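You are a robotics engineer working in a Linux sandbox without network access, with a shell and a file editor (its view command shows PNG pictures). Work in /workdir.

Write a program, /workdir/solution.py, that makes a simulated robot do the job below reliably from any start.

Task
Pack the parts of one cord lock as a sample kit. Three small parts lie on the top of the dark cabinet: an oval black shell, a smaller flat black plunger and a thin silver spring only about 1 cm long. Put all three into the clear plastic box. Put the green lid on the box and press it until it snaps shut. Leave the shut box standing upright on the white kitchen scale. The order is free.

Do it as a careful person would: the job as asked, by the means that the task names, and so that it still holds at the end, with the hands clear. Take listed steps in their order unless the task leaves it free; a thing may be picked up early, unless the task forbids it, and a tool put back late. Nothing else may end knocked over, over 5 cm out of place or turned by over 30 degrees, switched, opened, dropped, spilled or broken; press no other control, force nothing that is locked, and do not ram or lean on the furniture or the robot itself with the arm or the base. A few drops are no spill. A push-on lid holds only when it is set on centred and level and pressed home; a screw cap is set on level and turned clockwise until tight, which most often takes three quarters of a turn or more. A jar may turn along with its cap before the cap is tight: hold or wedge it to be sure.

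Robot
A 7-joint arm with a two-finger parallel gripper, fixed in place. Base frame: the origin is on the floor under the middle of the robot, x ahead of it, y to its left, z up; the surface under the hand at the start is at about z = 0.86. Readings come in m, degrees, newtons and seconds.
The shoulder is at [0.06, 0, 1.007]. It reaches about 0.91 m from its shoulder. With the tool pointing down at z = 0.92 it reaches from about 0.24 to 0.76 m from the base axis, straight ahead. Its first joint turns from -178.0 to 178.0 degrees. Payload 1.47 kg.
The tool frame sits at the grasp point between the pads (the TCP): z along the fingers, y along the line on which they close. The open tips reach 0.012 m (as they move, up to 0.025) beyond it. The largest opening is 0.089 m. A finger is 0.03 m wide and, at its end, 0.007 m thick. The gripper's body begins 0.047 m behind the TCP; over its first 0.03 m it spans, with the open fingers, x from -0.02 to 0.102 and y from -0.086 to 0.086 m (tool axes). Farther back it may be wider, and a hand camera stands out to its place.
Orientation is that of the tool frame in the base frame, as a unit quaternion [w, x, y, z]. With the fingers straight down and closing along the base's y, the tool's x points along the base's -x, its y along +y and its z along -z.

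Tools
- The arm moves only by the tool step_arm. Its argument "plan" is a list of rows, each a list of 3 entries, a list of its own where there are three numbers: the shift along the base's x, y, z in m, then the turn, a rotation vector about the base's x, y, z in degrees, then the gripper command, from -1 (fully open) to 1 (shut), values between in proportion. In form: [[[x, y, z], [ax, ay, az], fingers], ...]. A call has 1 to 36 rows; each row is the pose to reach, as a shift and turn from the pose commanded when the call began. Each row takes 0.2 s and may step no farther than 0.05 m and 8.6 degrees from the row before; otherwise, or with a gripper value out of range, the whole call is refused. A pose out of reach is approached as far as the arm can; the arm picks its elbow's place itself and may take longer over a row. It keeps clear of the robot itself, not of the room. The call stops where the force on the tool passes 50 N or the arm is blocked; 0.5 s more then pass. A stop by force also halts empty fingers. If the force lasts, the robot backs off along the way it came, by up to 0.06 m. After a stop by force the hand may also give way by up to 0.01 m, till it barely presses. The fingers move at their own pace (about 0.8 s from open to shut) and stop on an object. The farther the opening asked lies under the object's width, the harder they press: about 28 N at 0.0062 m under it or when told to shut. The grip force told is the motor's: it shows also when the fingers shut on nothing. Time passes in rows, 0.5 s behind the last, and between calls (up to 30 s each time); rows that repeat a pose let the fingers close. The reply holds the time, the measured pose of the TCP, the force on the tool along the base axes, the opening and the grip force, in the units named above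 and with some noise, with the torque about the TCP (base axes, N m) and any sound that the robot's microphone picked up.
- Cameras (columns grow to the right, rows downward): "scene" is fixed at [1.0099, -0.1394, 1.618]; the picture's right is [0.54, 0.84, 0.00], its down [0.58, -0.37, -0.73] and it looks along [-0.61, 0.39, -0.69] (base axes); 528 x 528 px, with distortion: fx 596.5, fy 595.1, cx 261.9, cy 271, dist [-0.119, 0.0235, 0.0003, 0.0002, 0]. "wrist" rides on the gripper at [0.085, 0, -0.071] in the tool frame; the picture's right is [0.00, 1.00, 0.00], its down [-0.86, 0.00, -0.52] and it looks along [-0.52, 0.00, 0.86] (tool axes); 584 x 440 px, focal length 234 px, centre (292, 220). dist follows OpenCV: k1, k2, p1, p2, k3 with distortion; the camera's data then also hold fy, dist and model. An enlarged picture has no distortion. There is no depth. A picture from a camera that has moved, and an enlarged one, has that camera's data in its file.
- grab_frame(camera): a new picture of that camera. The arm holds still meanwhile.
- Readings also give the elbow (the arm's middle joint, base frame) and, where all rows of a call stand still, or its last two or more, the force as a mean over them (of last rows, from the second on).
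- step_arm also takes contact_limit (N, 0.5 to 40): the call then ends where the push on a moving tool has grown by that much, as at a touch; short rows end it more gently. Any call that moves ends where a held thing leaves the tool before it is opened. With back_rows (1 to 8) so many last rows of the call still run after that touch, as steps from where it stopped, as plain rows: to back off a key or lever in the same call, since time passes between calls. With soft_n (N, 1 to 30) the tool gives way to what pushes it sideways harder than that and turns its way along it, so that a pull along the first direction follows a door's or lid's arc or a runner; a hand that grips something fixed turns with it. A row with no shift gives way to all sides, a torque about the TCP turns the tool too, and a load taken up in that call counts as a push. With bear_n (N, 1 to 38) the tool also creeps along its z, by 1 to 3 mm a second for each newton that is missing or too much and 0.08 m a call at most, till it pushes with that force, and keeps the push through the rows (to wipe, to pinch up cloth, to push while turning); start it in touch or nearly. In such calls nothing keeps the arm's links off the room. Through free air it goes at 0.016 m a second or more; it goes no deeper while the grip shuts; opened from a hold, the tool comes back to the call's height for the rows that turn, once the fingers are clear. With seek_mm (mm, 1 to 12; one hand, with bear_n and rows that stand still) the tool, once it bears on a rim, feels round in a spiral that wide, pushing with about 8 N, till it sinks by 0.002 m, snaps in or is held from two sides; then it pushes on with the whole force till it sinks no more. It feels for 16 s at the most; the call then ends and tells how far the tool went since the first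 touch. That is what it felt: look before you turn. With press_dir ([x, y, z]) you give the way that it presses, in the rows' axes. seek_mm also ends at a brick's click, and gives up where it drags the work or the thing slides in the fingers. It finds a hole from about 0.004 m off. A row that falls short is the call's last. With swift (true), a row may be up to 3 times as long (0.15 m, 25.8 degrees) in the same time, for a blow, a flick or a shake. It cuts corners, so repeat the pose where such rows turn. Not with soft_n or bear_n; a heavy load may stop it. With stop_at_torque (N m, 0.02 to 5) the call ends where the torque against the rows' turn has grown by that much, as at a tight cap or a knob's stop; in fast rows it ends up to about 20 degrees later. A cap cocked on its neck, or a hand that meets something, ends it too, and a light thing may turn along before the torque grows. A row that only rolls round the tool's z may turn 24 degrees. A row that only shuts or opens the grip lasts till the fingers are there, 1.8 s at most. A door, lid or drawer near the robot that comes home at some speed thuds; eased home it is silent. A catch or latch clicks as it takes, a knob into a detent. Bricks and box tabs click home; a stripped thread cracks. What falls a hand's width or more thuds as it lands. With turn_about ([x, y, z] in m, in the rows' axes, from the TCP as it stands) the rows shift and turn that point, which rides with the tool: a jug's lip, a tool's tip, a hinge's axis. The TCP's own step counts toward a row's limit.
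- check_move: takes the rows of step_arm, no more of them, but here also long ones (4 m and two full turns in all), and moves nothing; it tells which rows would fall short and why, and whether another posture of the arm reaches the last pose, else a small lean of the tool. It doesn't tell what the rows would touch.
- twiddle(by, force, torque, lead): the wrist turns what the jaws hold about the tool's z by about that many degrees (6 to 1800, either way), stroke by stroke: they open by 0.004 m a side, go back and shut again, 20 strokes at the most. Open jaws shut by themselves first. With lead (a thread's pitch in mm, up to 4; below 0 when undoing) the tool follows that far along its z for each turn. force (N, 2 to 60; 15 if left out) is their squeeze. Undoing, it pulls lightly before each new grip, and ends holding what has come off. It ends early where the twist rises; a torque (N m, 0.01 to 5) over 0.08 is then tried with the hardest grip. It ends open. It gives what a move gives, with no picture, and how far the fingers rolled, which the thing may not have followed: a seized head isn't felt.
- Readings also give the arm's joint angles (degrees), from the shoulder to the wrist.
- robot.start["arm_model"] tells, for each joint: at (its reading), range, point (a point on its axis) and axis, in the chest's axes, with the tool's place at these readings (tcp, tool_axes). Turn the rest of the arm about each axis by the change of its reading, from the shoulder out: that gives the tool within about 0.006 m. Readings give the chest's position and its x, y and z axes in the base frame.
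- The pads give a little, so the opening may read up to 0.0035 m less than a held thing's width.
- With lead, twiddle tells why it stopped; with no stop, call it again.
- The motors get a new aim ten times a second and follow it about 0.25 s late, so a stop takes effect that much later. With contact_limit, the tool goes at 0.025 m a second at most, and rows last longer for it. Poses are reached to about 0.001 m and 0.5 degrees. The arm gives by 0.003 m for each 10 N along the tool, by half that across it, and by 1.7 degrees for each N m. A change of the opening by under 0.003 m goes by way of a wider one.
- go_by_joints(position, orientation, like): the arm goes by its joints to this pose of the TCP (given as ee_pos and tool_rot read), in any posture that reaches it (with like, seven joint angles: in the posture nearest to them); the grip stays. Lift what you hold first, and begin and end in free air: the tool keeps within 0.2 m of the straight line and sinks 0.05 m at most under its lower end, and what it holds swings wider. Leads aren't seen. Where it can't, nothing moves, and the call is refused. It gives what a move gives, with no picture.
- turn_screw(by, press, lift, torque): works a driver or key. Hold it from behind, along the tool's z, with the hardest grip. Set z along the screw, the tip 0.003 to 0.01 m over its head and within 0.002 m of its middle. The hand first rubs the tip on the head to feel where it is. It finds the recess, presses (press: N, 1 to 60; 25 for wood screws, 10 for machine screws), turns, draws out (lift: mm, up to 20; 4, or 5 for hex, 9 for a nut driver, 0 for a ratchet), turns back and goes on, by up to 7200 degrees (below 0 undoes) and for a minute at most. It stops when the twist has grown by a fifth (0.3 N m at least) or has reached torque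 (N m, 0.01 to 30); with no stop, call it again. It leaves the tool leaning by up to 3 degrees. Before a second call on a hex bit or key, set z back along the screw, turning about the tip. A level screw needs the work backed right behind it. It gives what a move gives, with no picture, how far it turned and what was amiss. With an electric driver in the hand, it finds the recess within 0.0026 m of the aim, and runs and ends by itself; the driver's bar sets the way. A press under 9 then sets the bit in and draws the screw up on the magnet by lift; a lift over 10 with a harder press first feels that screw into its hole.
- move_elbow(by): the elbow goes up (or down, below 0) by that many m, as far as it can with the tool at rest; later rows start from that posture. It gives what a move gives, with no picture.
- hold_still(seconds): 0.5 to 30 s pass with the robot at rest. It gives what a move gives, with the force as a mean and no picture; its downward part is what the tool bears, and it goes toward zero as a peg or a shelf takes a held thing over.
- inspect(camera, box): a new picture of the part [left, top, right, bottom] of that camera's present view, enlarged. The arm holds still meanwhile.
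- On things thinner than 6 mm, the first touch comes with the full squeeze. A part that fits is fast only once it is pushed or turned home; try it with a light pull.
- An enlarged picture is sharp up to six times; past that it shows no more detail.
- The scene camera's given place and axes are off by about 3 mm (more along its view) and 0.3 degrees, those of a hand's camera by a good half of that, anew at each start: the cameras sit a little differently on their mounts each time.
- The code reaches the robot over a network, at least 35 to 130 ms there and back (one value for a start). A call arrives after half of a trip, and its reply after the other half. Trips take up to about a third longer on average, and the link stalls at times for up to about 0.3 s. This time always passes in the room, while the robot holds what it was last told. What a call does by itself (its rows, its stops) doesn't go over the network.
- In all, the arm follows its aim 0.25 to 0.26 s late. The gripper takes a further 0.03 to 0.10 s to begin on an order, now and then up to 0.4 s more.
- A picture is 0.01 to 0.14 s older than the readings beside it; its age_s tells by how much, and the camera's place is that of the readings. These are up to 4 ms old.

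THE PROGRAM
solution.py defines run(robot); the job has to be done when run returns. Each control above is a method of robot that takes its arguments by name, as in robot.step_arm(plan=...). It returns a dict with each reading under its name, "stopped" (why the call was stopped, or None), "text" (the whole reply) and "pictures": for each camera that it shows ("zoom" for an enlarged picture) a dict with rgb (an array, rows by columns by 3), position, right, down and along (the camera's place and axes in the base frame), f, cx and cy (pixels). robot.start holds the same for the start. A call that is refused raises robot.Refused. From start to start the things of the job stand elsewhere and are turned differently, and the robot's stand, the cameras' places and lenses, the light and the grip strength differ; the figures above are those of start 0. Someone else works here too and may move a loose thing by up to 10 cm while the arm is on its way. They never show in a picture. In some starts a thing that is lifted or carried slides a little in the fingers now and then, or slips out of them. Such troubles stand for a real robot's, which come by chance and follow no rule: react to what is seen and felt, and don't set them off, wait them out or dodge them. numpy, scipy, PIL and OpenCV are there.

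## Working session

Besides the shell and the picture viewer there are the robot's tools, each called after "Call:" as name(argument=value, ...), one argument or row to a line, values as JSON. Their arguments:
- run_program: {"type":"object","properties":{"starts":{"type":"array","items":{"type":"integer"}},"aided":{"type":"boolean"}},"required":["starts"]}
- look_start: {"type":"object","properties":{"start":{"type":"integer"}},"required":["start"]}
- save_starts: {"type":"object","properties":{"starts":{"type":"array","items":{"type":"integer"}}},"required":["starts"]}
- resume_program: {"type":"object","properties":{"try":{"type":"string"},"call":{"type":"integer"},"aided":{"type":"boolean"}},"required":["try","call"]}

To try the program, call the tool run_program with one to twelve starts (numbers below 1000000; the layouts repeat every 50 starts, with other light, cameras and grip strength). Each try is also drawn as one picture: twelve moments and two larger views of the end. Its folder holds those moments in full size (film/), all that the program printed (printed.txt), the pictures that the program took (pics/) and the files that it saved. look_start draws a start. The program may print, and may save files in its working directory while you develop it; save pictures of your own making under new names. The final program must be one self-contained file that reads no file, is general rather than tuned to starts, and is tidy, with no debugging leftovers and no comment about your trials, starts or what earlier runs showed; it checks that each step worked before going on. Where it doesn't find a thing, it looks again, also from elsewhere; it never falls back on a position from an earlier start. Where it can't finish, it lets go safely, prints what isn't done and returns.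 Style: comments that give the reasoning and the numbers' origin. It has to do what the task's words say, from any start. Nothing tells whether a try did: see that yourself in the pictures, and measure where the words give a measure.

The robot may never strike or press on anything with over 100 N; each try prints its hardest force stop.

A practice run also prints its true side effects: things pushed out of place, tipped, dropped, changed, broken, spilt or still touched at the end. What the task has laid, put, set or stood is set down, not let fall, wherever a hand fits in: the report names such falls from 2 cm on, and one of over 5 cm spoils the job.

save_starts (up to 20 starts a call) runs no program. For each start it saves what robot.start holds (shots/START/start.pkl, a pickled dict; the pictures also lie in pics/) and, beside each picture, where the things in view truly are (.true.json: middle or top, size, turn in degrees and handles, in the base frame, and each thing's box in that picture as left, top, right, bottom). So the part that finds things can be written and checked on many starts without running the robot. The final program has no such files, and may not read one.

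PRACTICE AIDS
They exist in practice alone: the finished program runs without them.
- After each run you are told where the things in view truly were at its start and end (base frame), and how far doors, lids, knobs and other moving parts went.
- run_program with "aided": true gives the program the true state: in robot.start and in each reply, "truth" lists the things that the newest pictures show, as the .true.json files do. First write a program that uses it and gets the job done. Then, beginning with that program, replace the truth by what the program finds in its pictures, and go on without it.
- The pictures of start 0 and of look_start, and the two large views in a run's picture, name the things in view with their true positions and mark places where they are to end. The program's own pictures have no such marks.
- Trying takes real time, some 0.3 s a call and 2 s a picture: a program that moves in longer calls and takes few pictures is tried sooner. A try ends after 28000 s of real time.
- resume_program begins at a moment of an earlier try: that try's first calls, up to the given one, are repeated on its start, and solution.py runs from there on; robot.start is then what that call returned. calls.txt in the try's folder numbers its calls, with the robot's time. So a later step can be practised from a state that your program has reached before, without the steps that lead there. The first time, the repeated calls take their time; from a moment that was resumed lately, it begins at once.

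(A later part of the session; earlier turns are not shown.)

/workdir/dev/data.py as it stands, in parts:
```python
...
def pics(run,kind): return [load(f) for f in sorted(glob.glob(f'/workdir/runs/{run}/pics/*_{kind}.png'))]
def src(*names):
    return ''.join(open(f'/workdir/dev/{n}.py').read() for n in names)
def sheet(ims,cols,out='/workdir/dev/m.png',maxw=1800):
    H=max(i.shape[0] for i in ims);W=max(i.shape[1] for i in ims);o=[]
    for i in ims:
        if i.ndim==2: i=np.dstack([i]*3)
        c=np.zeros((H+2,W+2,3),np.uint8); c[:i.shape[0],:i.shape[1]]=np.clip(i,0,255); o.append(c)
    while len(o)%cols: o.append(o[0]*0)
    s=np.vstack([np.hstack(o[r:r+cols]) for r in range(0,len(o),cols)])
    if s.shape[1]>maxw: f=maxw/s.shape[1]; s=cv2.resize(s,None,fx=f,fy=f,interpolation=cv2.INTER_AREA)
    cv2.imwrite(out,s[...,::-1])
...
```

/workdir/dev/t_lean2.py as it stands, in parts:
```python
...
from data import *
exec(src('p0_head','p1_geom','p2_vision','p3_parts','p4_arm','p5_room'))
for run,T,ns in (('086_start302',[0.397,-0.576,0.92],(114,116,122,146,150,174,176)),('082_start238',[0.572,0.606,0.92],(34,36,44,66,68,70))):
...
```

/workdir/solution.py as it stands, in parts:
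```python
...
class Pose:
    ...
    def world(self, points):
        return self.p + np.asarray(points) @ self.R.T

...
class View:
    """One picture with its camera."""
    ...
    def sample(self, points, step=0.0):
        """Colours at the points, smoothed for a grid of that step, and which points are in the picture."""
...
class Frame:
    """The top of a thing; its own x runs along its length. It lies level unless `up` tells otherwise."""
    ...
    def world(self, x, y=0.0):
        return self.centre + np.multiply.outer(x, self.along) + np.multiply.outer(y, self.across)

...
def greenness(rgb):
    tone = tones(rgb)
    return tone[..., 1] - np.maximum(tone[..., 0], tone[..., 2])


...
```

Call:
run_program(
  starts=[40,41,42,43,44,45,46,47,48,49],
)

```text
start 40: the program ran to its end; ended at 285 s after 119 calls; force stops 0; side effects: none; picture: runs/092_start40/film.png
truly, at the start (base frame, m): cord lock shell middle [0.53, 0.112, 0.863], turned -155.0 degrees; spare lidded box middle [0.859, 0.102, 0.89], turned -38.0 degrees; cord lock plunger middle [0.511, -0.132, 0.862], turned 124.0 degrees; kitchen scale pan top [0.663, 0.196, 0.878], turned -45.0 degrees; kitchen scale middle [0.651, 0.184, 0.869], turned -45.0 degrees
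truly, at the end (base frame, m): cord lock shell middle [0.622, 0.184, 0.885], turned 54.0 degrees; spare lidded box middle [0.649, 0.181, 0.908], turned 136.0 degrees; kitchen scale pan top [0.663, 0.196, 0.878], turned -45.0 degrees; lid middle [0.649, 0.181, 0.937], turned -45.0 degrees; kitchen scale tare button middle [0.629, 0.084, 0.879], slid to -0.0 (shut 0.0, open 0.002); kitchen scale middle [0.651, 0.184, 0.869], turned -45.0 degrees
truly, parts that move: kitchen scale tare button slides from 0 (shut) to 2 (open) mm: -0 at the start, -0 to -0 on the way, -0 at the end; left cabinet drawer slides from 0 (shut) to 320 (open) mm: 0 at the start, 0 to 0 on the way, 0 at the end; middle cabinet drawer slides from 0 (shut) to 320 (open) mm: 0 at the start, 0 to 0 on the way, 0 at the end
Done: the three parts are in the shut box, which stands on the scale.

start 41: the program ran to its end; ended at 299 s after 125 calls; force stops 0; side effects: none; picture: runs/092_start41/film.png
truly, at the start (base frame, m): cord lock shell middle [0.397, 0.395, 0.863], turned 80.0 degrees; spare lidded box middle [0.61, 0.544, 0.89], turned 177.0 degrees; cord lock plunger middle [0.325, 0.445, 0.862], turned 4.0 degrees; kitchen scale pan top [0.339, 0.608, 0.878], turned 0.0 degrees
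truly, at the end (base frame, m): spare lidded box middle [0.339, 0.59, 0.908], turned -180.0 degrees; lid middle [0.339, 0.59, 0.937], turned 180.0 degrees; kitchen scale tare button middle [0.394, 0.504, 0.879], slid to -0.0 (shut 0.0, open 0.002); kitchen scale middle [0.339, 0.59, 0.869], turned 0.0 degrees
truly, parts that move: kitchen scale tare button slides from 0 (shut) to 2 (open) mm: -0 at the start, -0 to -0 on the way, -0 at the end; left cabinet drawer slides from 0 (shut) to 320 (open) mm: 0 at the start, 0 to 0 on the way, 0 at the end; middle cabinet drawer slides from 0 (shut) to 320 (open) mm: 0 at the start, 0 to 0 on the way, 0 at the end; right cabinet drawer slides from 0 (shut) to 320 (open) mm: 0 at the start, 0 to 0 on the way, 0 at the end
Done: the three parts are in the shut box, which stands on the scale.

start 42: the program ran to its end; ended at 336 s after 143 calls; force stops 0; side effects: none; picture: runs/092_start42/film.png
truly, at the start (base frame, m): cord lock shell middle [0.438, 0.326, 0.863], turned -67.0 degrees; spare lidded box middle [0.49, 0.569, 0.89], turned -54.0 degrees; cord lock plunger middle [0.231, 0.452, 0.862], turned 55.0 degrees; kitchen scale pan top [0.27, 0.653, 0.878], turned 0.0 degrees; kitchen scale tare button middle [0.325, 0.549, 0.879], slid to -0.0 (shut 0.0, open 0.002); kitchen scale middle [0.27, 0.635, 0.869], turned 0.0 degrees
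truly, at the end (base frame, m): spare lidded box middle [0.271, 0.634, 0.908], turned 0.0 degrees; lid middle [0.271, 0.634, 0.937], turned 0.0 degrees; kitchen scale tare button middle [0.325, 0.549, 0.879], slid to -0.0 (shut 0.0, open 0.002); kitchen scale middle [0.27, 0.635, 0.869], turned 0.0 degrees
truly, parts that move: kitchen scale tare button slides from 0 (shut) to 2 (open) mm: -0 at the start, -0 to -0 on the way, -0 at the end; left cabinet drawer slides from 0 (shut) to 320 (open) mm: 0 at the start, 0 to 0 on the way, 0 at the end; middle cabinet drawer slides from 0 (shut) to 320 (open) mm: 0 at the start, 0 to 0 on the way, 0 at the end
Going on from a fresh look, since the arm stopped in row 14: the held thing left the tool.
Done: the three parts are in the shut box, which stands on the scale.

start 43: the program ran to its end; ended at 286 s after 116 calls; force stops 0; side effects: none; picture: runs/092_start43/film.png
truly, at the start (base frame, m): cord lock shell middle [0.523, 0.401, 0.863], turned 116.0 degrees; spare lidded box middle [0.539, 0.62, 0.89], turned 177.0 degrees; cord lock plunger middle [0.491, 0.314, 0.862], turned -39.0 degrees; kitchen scale pan top [0.284, 0.558, 0.878], turned 0.0 degrees; kitchen scale tare button middle [0.339, 0.454, 0.879], slid to -0.0 (shut 0.0, open 0.002); lid middle [0.594, 0.25, 0.878], turned 90.0 degrees
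truly, at the end (base frame, m): spare lidded box middle [0.286, 0.531, 0.908], turned 179.0 degrees; lid middle [0.286, 0.531, 0.937], turned -1.0 degrees; kitchen scale tare button middle [0.339, 0.454, 0.879], slid to -0.0 (shut 0.0, open 0.002); kitchen scale middle [0.284, 0.54, 0.869], turned 0.0 degrees
truly, parts that move: kitchen scale tare button slides from 0 (shut) to 2 (open) mm: -0 at the start, -0 to -0 on the way, -0 at the end; left cabinet drawer slides from 0 (shut) to 320 (open) mm: 0 at the start, 0 to 0 on the way, 0 at the end; middle cabinet drawer slides from 0 (shut) to 320 (open) mm: 0 at the start, 0 to 0 on the way, 0 at the end
Done: the three parts are in the shut box, which stands on the scale.

start 44: the program ran to its end; ended at 300 s after 123 calls; force stops 0; side effects: none; picture: runs/092_start44/film.png
truly, at the start (base frame, m): cord lock shell middle [0.525, 0.419, 0.863], turned 93.0 degrees; spare lidded box middle [0.59, 0.557, 0.89], turned 12.0 degrees; cord lock plunger middle [0.409, 0.316, 0.862], turned 122.0 degrees; kitchen scale pan top [0.37, 0.616, 0.878], turned 0.0 degrees; kitchen scale tare button middle [0.425, 0.512, 0.879], slid to -0.0 (shut 0.0, open 0.002); kitchen scale middle [0.37, 0.598, 0.869], turned 0.0 degrees
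truly, at the end (base frame, m): spare lidded box middle [0.371, 0.596, 0.908], turned 0.0 degrees; lid middle [0.371, 0.597, 0.939], turned 180.0 degrees; kitchen scale tare button middle [0.425, 0.512, 0.879], slid to -0.0 (shut 0.0, open 0.002); kitchen scale middle [0.37, 0.598, 0.869], turned 0.0 degrees
truly, parts that move: kitchen scale tare button slides from 0 (shut) to 2 (open) mm: -0 at the start, -0 to -0 on the way, -0 at the end; left cabinet drawer slides from 0 (shut) to 320 (open) mm: 0 at the start, 0 to 0 on the way, 0 at the end; middle cabinet drawer slides from 0 (shut) to 320 (open) mm: 0 at the start, 0 to 0 on the way, 0 at the end
Done: the three parts are in the shut box, which stands on the scale.

start 45: the program ran to its end; ended at 304 s after 126 calls; force stops 0; side effects: none; picture: runs/092_start45/film.png
truly, at the start (base frame, m): cord lock shell middle [0.301, 0.362, 0.863], turned 112.0 degrees; spare lidded box middle [0.491, 0.411, 0.89], turned -116.0 degrees; cord lock plunger middle [0.022, 0.578, 0.862], turned 117.0 degrees; kitchen scale pan top [0.329, 0.672, 0.878], turned -45.0 degrees; lid middle [0.33, 0.235, 0.878], turned 45.0 degrees
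truly, at the end (base frame, m): cord lock shell middle [0.325, 0.635, 0.885], turned 43.0 degrees; spare lidded box middle [0.306, 0.651, 0.908], turned -45.0 degrees; kitchen scale pan top [0.329, 0.672, 0.878], turned -45.0 degrees; lid middle [0.306, 0.651, 0.937], turned -45.0 degrees; kitchen scale tare button middle [0.294, 0.56, 0.879], slid to -0.0 (shut 0.0, open 0.002); kitchen scale middle [0.316, 0.66, 0.869], turned -45.0 degrees; left cabinet drawer middle [0.147, 0.535, 0.735], slid to 0.0 (shut 0.0, open 0.32)
truly, parts that move: kitchen scale tare button slides from 0 (shut) to 2 (open) mm: -0 at the start, -0 to -0 on the way, -0 at the end; left cabinet drawer slides from 0 (shut) to 320 (open) mm: 0 at the start, 0 to 0 on the way, 0 at the end; middle cabinet drawer slides from 0 (shut) to 320 (open) mm: 0 at the start, 0 to 0 on the way, 0 at the end; right cabinet drawer slides from 0 (shut) to 320 (open) mm: 0 at the start, 0 to 0 on the way, 0 at the end
Going on from a fresh look, since the fingers do not hold the lid.
Done: the three parts are in the shut box, which stands on the scale.

start 46: the program ran to its end; ended at 619 s after 293 calls; force stops 0; side effects: none; picture: runs/092_start46/film.png
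truly, at the start (base frame, m): cord lock shell middle [0.593, 0.237, 0.863], turned 133.0 degrees; spare lidded box middle [0.662, 0.368, 0.89], turned -162.0 degrees; cord lock plunger middle [0.557, 0.023, 0.862], turned -166.0 degrees; kitchen scale pan top [0.318, 0.308, 0.878], turned 0.0 degrees; kitchen scale middle [0.318, 0.29, 0.869], turned 0.0 degrees; kitchen scale tare button middle [0.373, 0.204, 0.879], slid to -0.0 (shut 0.0, open 0.002)
truly, at the end (base frame, m): spare lidded box middle [0.325, 0.287, 0.908], turned -1.0 degrees; lid middle [0.325, 0.287, 0.939], turned -1.0 degrees; kitchen scale middle [0.318, 0.29, 0.869], turned 0.0 degrees; kitchen scale tare button middle [0.373, 0.204, 0.879], slid to -0.0 (shut 0.0, open 0.002)
truly, parts that move: kitchen scale tare button slides from 0 (shut) to 2 (open) mm: -0 at the start, -0 to -0 on the way, -0 at the end; left cabinet drawer slides from 0 (shut) to 320 (open) mm: 0 at the start, 0 to 0 on the way, 0 at the end; middle cabinet drawer slides from 0 (shut) to 320 (open) mm: 0 at the start, 0 to 0 on the way, 0 at the end
Going on from a fresh look, since the arm stopped in row 13: the held thing left the tool.
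Going on from a fresh look, since the arm stopped in row 2: the held thing left the tool.
Going on from a fresh look, since the arm stopped in row 8: the held thing left the tool.
Going on from a fresh look, since the fingers do not hold the lid.
Going on from a fresh look, since the arm stopped in row 14: the held thing left the tool.
Going on from a fresh look, since the lid did not snap.
Going on from a fresh look, since the fingers do not hold the lid.
Done: the three parts are in the shut box, which stands on the scale.

start 47: the program ran to its end; ended at 310 s after 129 calls; force stops 0; side effects: none; picture: runs/092_start47/film.png
truly, at the start (base frame, m): cord lock shell middle [0.519, 0.541, 0.863], turned -60.0 degrees; spare lidded box middle [0.629, 0.551, 0.89], turned -57.0 degrees; cord lock plunger middle [0.424, 0.284, 0.862], turned 65.0 degrees; kitchen scale pan top [0.321, 0.608, 0.878], turned 0.0 degrees; kitchen scale tare button middle [0.376, 0.504, 0.879], slid to -0.0 (shut 0.0, open 0.002); lid middle [0.631, 0.3, 0.878], turned 90.0 degrees
truly, at the end (base frame, m): cord lock shell middle [0.301, 0.588, 0.885], turned 88.0 degrees; spare lidded box middle [0.322, 0.591, 0.908], turned -180.0 degrees; lid middle [0.322, 0.591, 0.939], turned 0.0 degrees; kitchen scale tare button middle [0.376, 0.504, 0.879], slid to -0.0 (shut 0.0, open 0.002); kitchen scale middle [0.321, 0.59, 0.869], turned 0.0 degrees; left cabinet drawer middle [0.326, 0.382, 0.735], slid to 0.0 (shut 0.0, open 0.32)
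truly, parts that move: kitchen scale tare button slides from 0 (shut) to 2 (open) mm: -0 at the start, -0 to -0 on the way, -0 at the end; left cabinet drawer slides from 0 (shut) to 320 (open) mm: 0 at the start, 0 to 0 on the way, 0 at the end; middle cabinet drawer slides from 0 (shut) to 320 (open) mm: 0 at the start, 0 to 0 on the way, 0 at the end; right cabinet drawer slides from 0 (shut) to 320 (open) mm: 0 at the start, 0 to 0 on the way, 0 at the end
Done: the three parts are in the shut box, which stands on the scale.

start 48: the program ran to its end; ended at 254 s after 102 calls; force stops 0; side effects: none; picture: runs/092_start48/film.png
truly, at the start (base frame, m): cord lock shell middle [0.551, 0.31, 0.863], turned -155.0 degrees; spare lidded box middle [0.555, 0.55, 0.89], turned -58.0 degrees; cord lock plunger middle [0.334, 0.261, 0.862], turned 116.0 degrees; kitchen scale pan top [0.342, 0.608, 0.878], turned 0.0 degrees; kitchen scale tare button middle [0.397, 0.504, 0.879], slid to -0.0 (shut 0.0, open 0.002); kitchen scale middle [0.342, 0.59, 0.869], turned 0.0 degrees; left cabinet drawer middle [0.376, 0.383, 0.735], slid to 0.0 (shut 0.0, open 0.32)
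truly, at the end (base frame, m): spare lidded box middle [0.342, 0.592, 0.908], turned 0.0 degrees; lid middle [0.342, 0.592, 0.937], turned 180.0 degrees; kitchen scale tare button middle [0.397, 0.504, 0.879], slid to -0.0 (shut 0.0, open 0.002); kitchen scale middle [0.342, 0.59, 0.869], turned 0.0 degrees
truly, parts that move: kitchen scale tare button slides from 0 (shut) to 2 (open) mm: -0 at the start, -0 to -0 on the way, -0 at the end; left cabinet drawer slides from 0 (shut) to 320 (open) mm: 0 at the start, 0 to 0 on the way, 0 at the end; middle cabinet drawer slides from 0 (shut) to 320 (open) mm: 0 at the start, 0 to 0 on the way, 0 at the end
Done: the three parts are in the shut box, which stands on the scale.

start 49: the program ran to its end; ended at 256 s after 105 calls; force stops 0; side effects: none; picture: runs/092_start49/film.png
truly, at the start (base frame, m): cord lock shell middle [0.199, 0.322, 0.863], turned -85.0 degrees; spare lidded box middle [0.646, 0.296, 0.89], turned 93.0 degrees; cord lock plunger middle [0.277, 0.311, 0.862], turned -142.0 degrees; kitchen scale pan top [0.407, 0.595, 0.878], turned -45.0 degrees; lid middle [0.408, 0.158, 0.878], turned 45.0 degrees
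truly, at the end (base frame, m): cord lock shell middle [0.44, 0.547, 0.885], turned -135.0 degrees; spare lidded box middle [0.393, 0.579, 0.908], turned 135.0 degrees; kitchen scale pan top [0.407, 0.595, 0.878], turned -45.0 degrees; lid middle [0.393, 0.579, 0.939], turned 135.0 degrees; kitchen scale tare button middle [0.372, 0.482, 0.879], slid to -0.0 (shut 0.0, open 0.002); kitchen scale middle [0.394, 0.582, 0.869], turned -45.0 degrees; left cabinet drawer middle [0.218, 0.464, 0.735], slid to 0.0 (shut 0.0, open 0.32)
truly, parts that move: kitchen scale tare button slides from 0 (shut) to 2 (open) mm: -0 at the start, -0 to -0 on the way, -0 at the end; left cabinet drawer slides from 0 (shut) to 320 (open) mm: 0 at the start, 0 to 0 on the way, 0 at the end; middle cabinet drawer slides from 0 (shut) to 320 (open) mm: 0 at the start, 0 to 0 on the way, 0 at the end; right cabinet drawer slides from 0 (shut) to 320 (open) mm: 0 at the start, 0 to 0 on the way, 0 at the end
Done: the three parts are in the shut box, which stands on the scale.
```

```bash
cd /workdir/dev; cat > t_final.py <<'E'
from data import *
exec(src('p0_head','p1_geom','p2_vision'))
P={40:(0.649,0.181,136),41:(0.339,0.59,0),42:(0.271,0.634,0),43:(0.286,0.531,0),44:(0.371,0.596,0),45:(0.306,0.651,-45),46:(0.325,0.287,0),47:(0.322,0.591,0),48:(0.342,0.592,0),49:(0.393,0.579,135)}
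A=[];B=[]
for s,(x,y,h) in P.items():
    vs=[View(p) for p in pics(f'092_start{s}','zoom')]; F=Frame([x,y,0.884],h)
    gx,gy=np.meshgrid(np.arange(-0.07,0.07,0.00025),np.arange(0.04,-0.04,-0.00025))
    def sees(v):
        c,seen=v.sample(F.world(gx[::8,::8],gy[::8,::8])); return seen.mean()>0.97 and (greenness(c)>0.15).mean()<0.1
    ok=[v for v in vs if sees(v)]; v=max(ok[-2:],key=lambda v:v.f/np.linalg.norm(v.position-F.centre))
    im=v.sample(F.world(gx,gy))[0]; im=np.clip(im*190/np.median(im),0,255).astype('u1').copy(); cv2.putText(im,str(s),(5,25),0,0.9,(255,0,0),2); A.append(im)
    im=np.clip(vs[-1].rgb*1.2,0,255).astype('u1').copy(); cv2.putText(im,str(s),(5,30),0,1.1,(255,255,0),2); B.append(im)
sheet(A,3,'/workdir/dev/m.png'); sheet(B,4,'/workdir/dev/m2.png')
C=[cv2.imread(sorted(glob.glob(f'/workdir/runs/092_start{s}/film/*.png'))[-1])[...,::-1] for s in P]; sheet(C,5,'/workdir/dev/m3.png')
E
python t_final.py; md5sum ../solution.py ../runs/092_start40/solution.py
```

```text
43d710877ad7065f6f904120f95dbbbc  ../solution.py
43d710877ad7065f6f904120f95dbbbc  ../runs/092_start40/solution.py
```

View /workdir/dev/m.png

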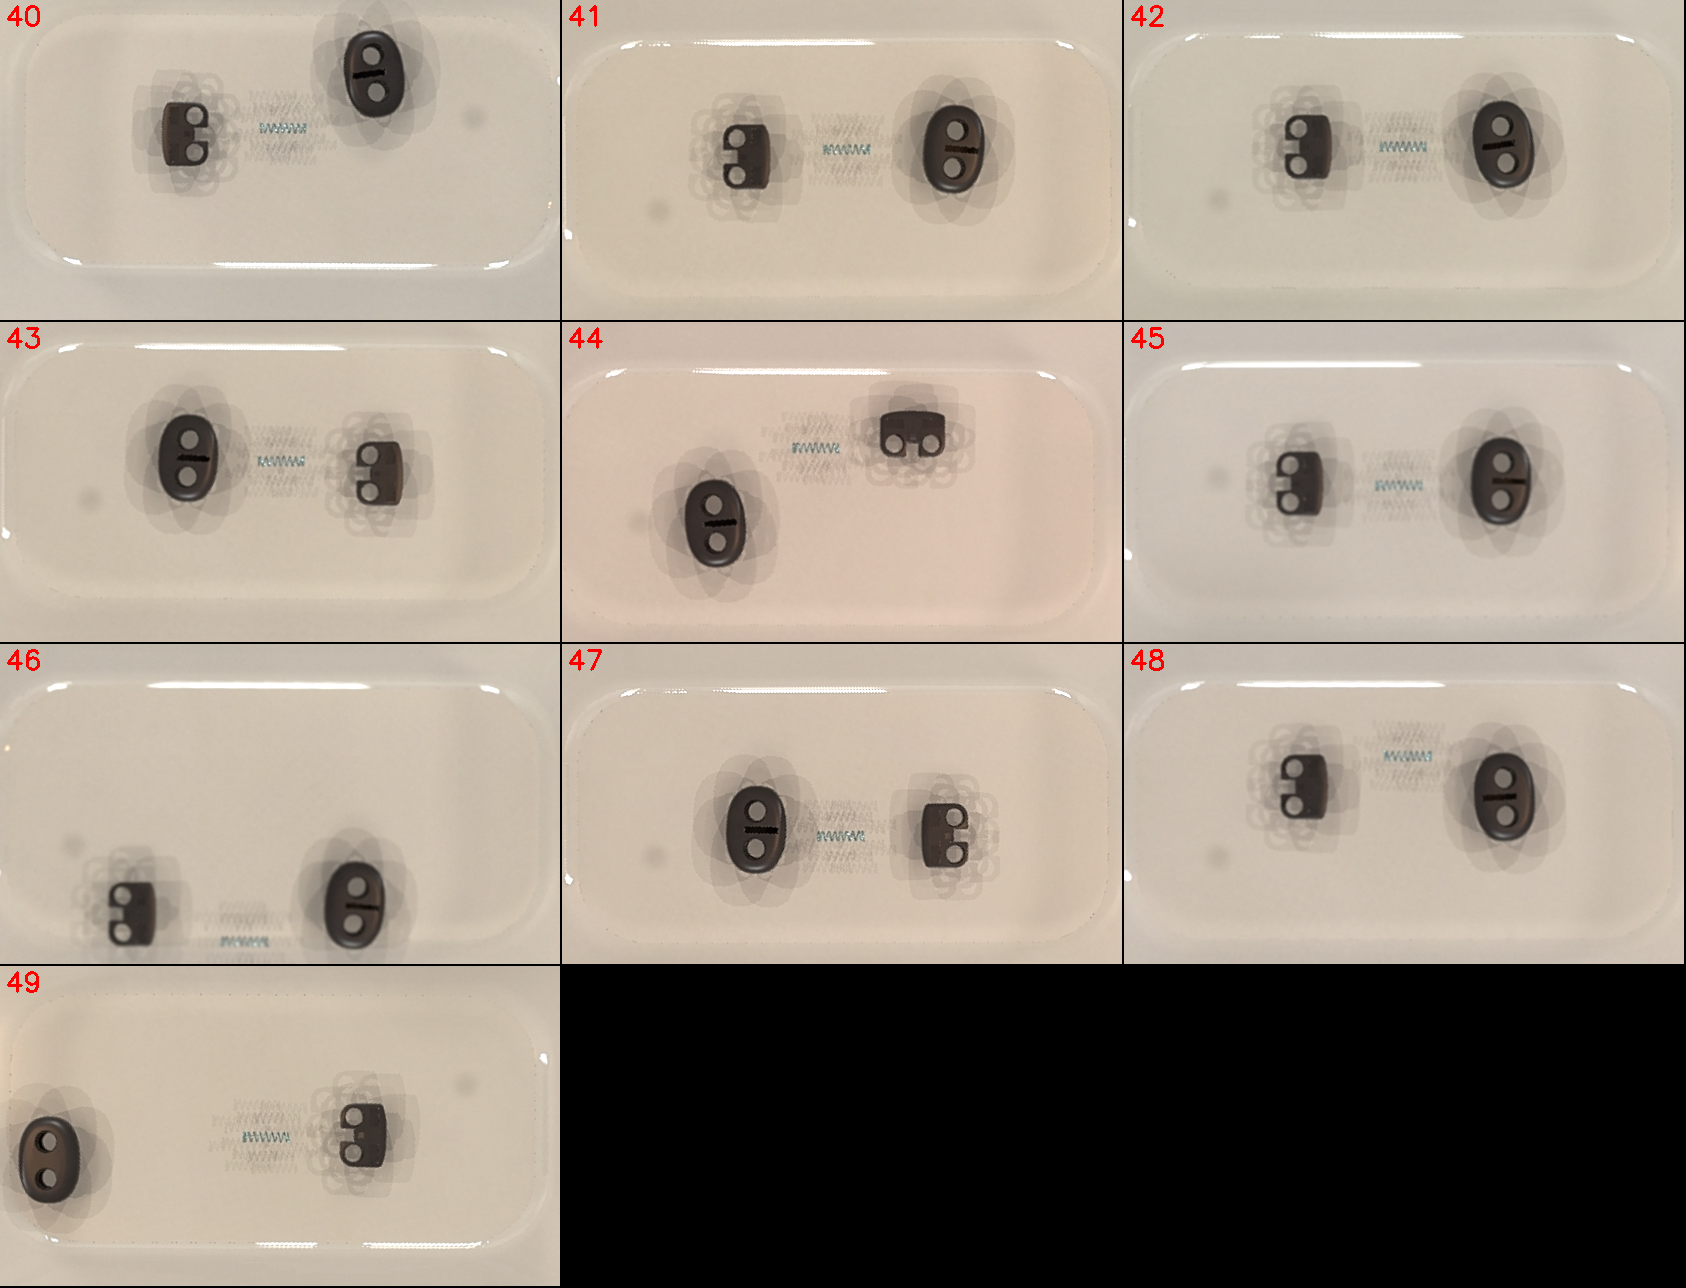

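View /workdir/dev/m2.png

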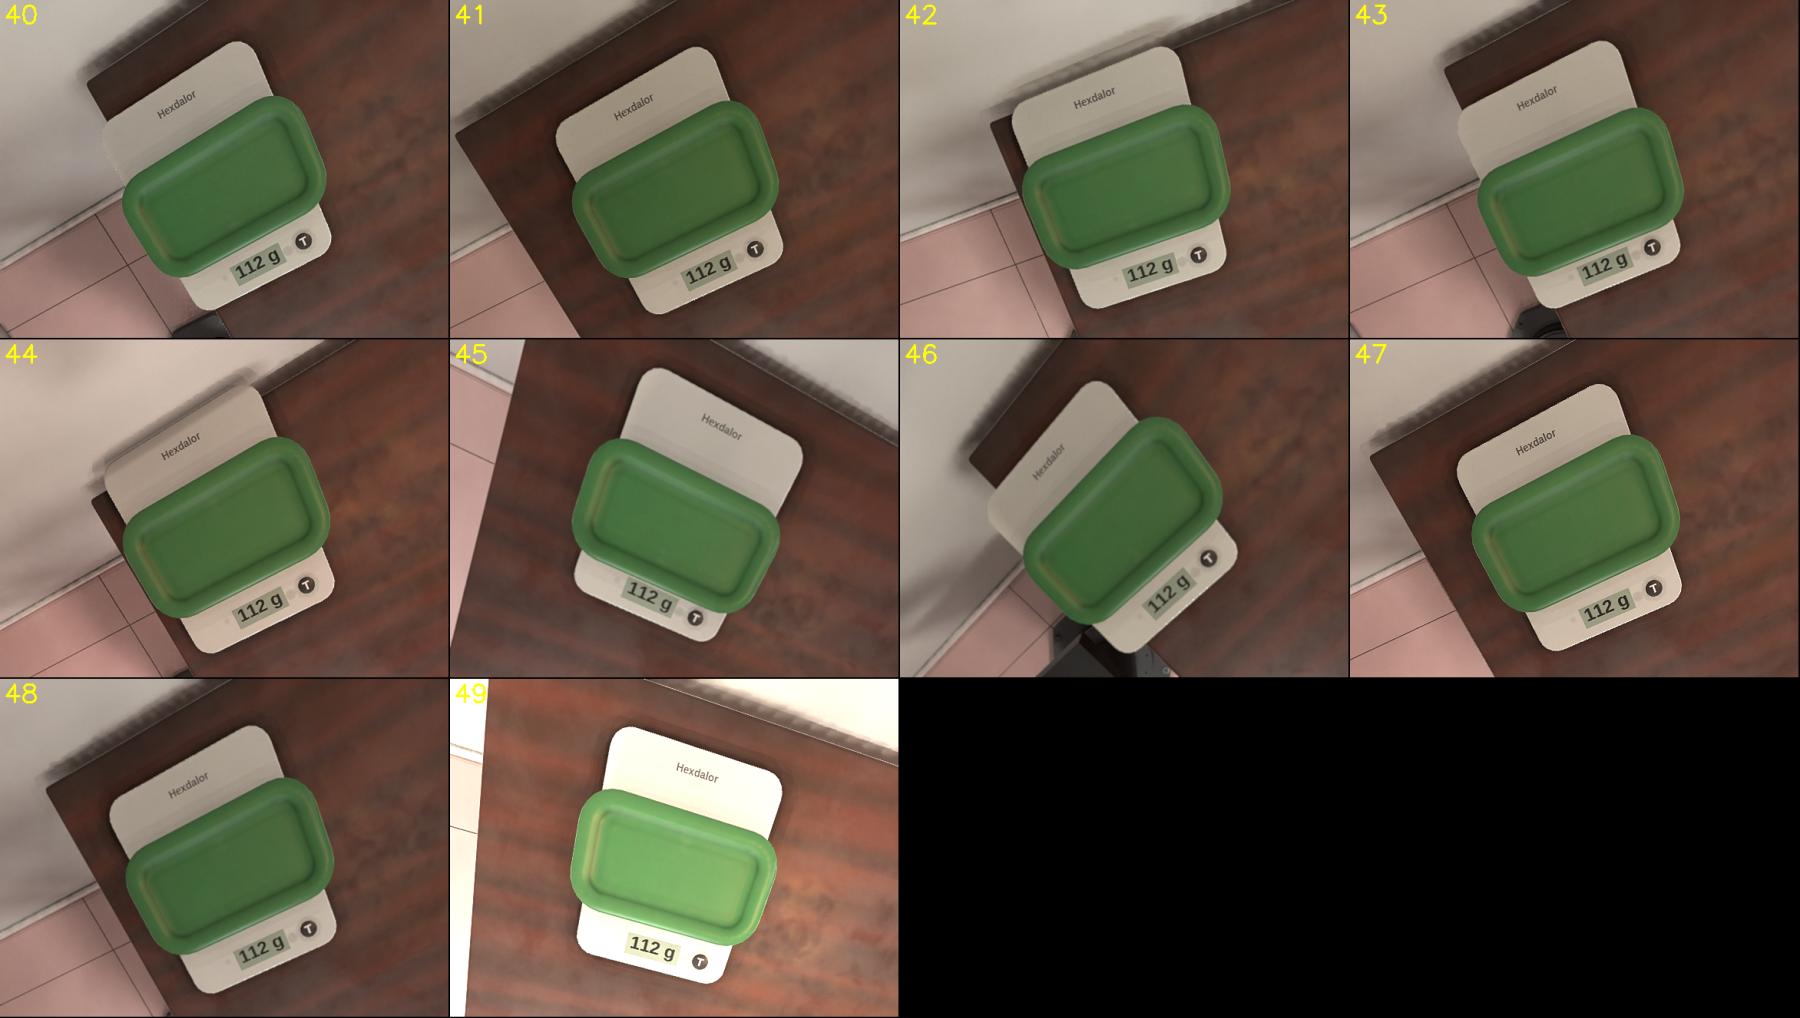

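View /workdir/dev/m3.png

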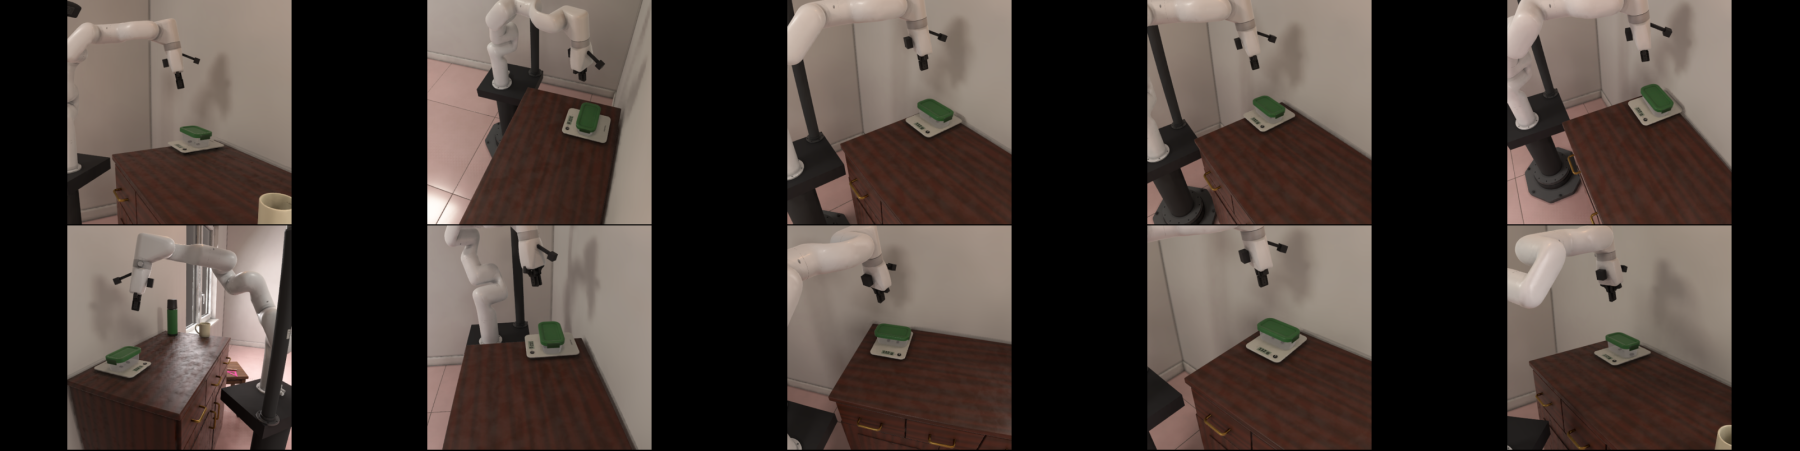

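```bash
cd /workdir && md5sum solution.py runs/092_*/solution.py 2>/dev/null; ls -d runs/092_* ; ls runs/092_*/ | head -40
```

```text
43d710877ad7065f6f904120f95dbbbc  solution.py
43d710877ad7065f6f904120f95dbbbc  runs/092_start40/solution.py
43d710877ad7065f6f904120f95dbbbc  runs/092_start41/solution.py
43d710877ad7065f6f904120f95dbbbc  runs/092_start42/solution.py
43d710877ad7065f6f904120f95dbbbc  runs/092_start43/solution.py
43d710877ad7065f6f904120f95dbbbc  runs/092_start44/solution.py
43d710877ad7065f6f904120f95dbbbc  runs/092_start45/solution.py
43d710877ad7065f6f904120f95dbbbc  runs/092_start46/solution.py
43d710877ad7065f6f904120f95dbbbc  runs/092_start47/solution.py
43d710877ad7065f6f904120f95dbbbc  runs/092_start48/solution.py
43d710877ad7065f6f904120f95dbbbc  runs/092_start49/solution.py
runs/092_start40
runs/092_start41
runs/092_start42
runs/092_start43
runs/092_start44
runs/092_start45
runs/092_start46
runs/092_start47
runs/092_start48
runs/092_start49
runs/092_start40/:
calls.txt
film
film.png
pics
printed.txt
solution.py

runs/092_start41/:
calls.txt
film
film.png
pics
printed.txt
solution.py

runs/092_start42/:
calls.txt
film
film.png
pics
printed.txt
solution.py

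runs/092_start43/:
calls.txt
film
film.png
pics
printed.txt
solution.py

runs/092_start44/:
calls.txt
film
film.png
pics
printed.txt
solution.py
```

```bash
cd /workdir && for f in $(find runs/092_* -name printed.txt | sort); do echo "=== $f"; cat $f | cut -c1-220 | head -40; done
```

```text
=== runs/092_start40/printed.txt
Done: the three parts are in the shut box, which stands on the scale.
=== runs/092_start41/printed.txt
Done: the three parts are in the shut box, which stands on the scale.
=== runs/092_start42/printed.txt
Going on from a fresh look, since the arm stopped in row 14: the held thing left the tool.
Done: the three parts are in the shut box, which stands on the scale.
=== runs/092_start43/printed.txt
Done: the three parts are in the shut box, which stands on the scale.
=== runs/092_start44/printed.txt
Done: the three parts are in the shut box, which stands on the scale.
=== runs/092_start45/printed.txt
Going on from a fresh look, since the fingers do not hold the lid.
Done: the three parts are in the shut box, which stands on the scale.
=== runs/092_start46/printed.txt
Going on from a fresh look, since the arm stopped in row 13: the held thing left the tool.
Going on from a fresh look, since the arm stopped in row 2: the held thing left the tool.
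Going on from a fresh look, since the arm stopped in row 8: the held thing left the tool.
Going on from a fresh look, since the fingers do not hold the lid.
Going on from a fresh look, since the arm stopped in row 14: the held thing left the tool.
Going on from a fresh look, since the lid did not snap.
Going on from a fresh look, since the fingers do not hold the lid.
Done: the three parts are in the shut box, which stands on the scale.
=== runs/092_start47/printed.txt
Done: the three parts are in the shut box, which stands on the scale.
=== runs/092_start48/printed.txt
Done: the three parts are in the shut box, which stands on the scale.
=== runs/092_start49/printed.txt
Done: the three parts are in the shut box, which stands on the scale.
```

```bash
cd /workdir && for s in 42 45 46; do echo "=== $s"; wc -l runs/092_start$s/calls.txt; grep -n -i -E "left the tool|thud|snap|click|sound" runs/092_start$s/calls.txt | cut -c1-300; done; echo; head -5 runs/092_start46/calls.txt | cut -c1-300
```

```text
=== 42
143 runs/092_start42/calls.txt
=== 45
126 runs/092_start45/calls.txt
=== 46
293 runs/092_start46/calls.txt

1 4.7 s step_arm
2 7.1 s step_arm
3 7.3 s grab_frame
4 12.2 s step_arm
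5 12.3 s grab_frame
```

View /workdir/runs/092_start46/film.png

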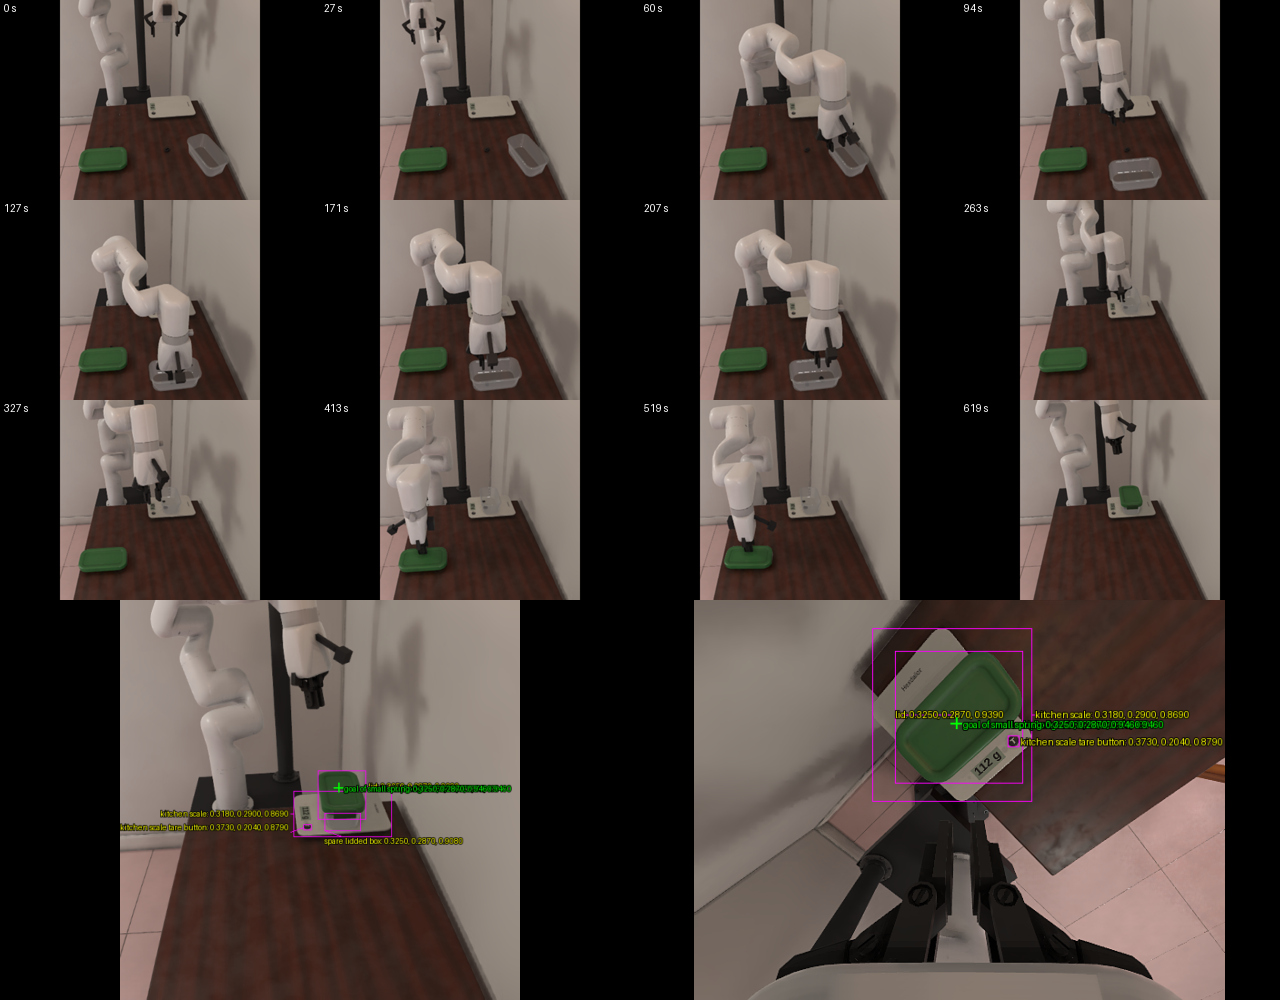

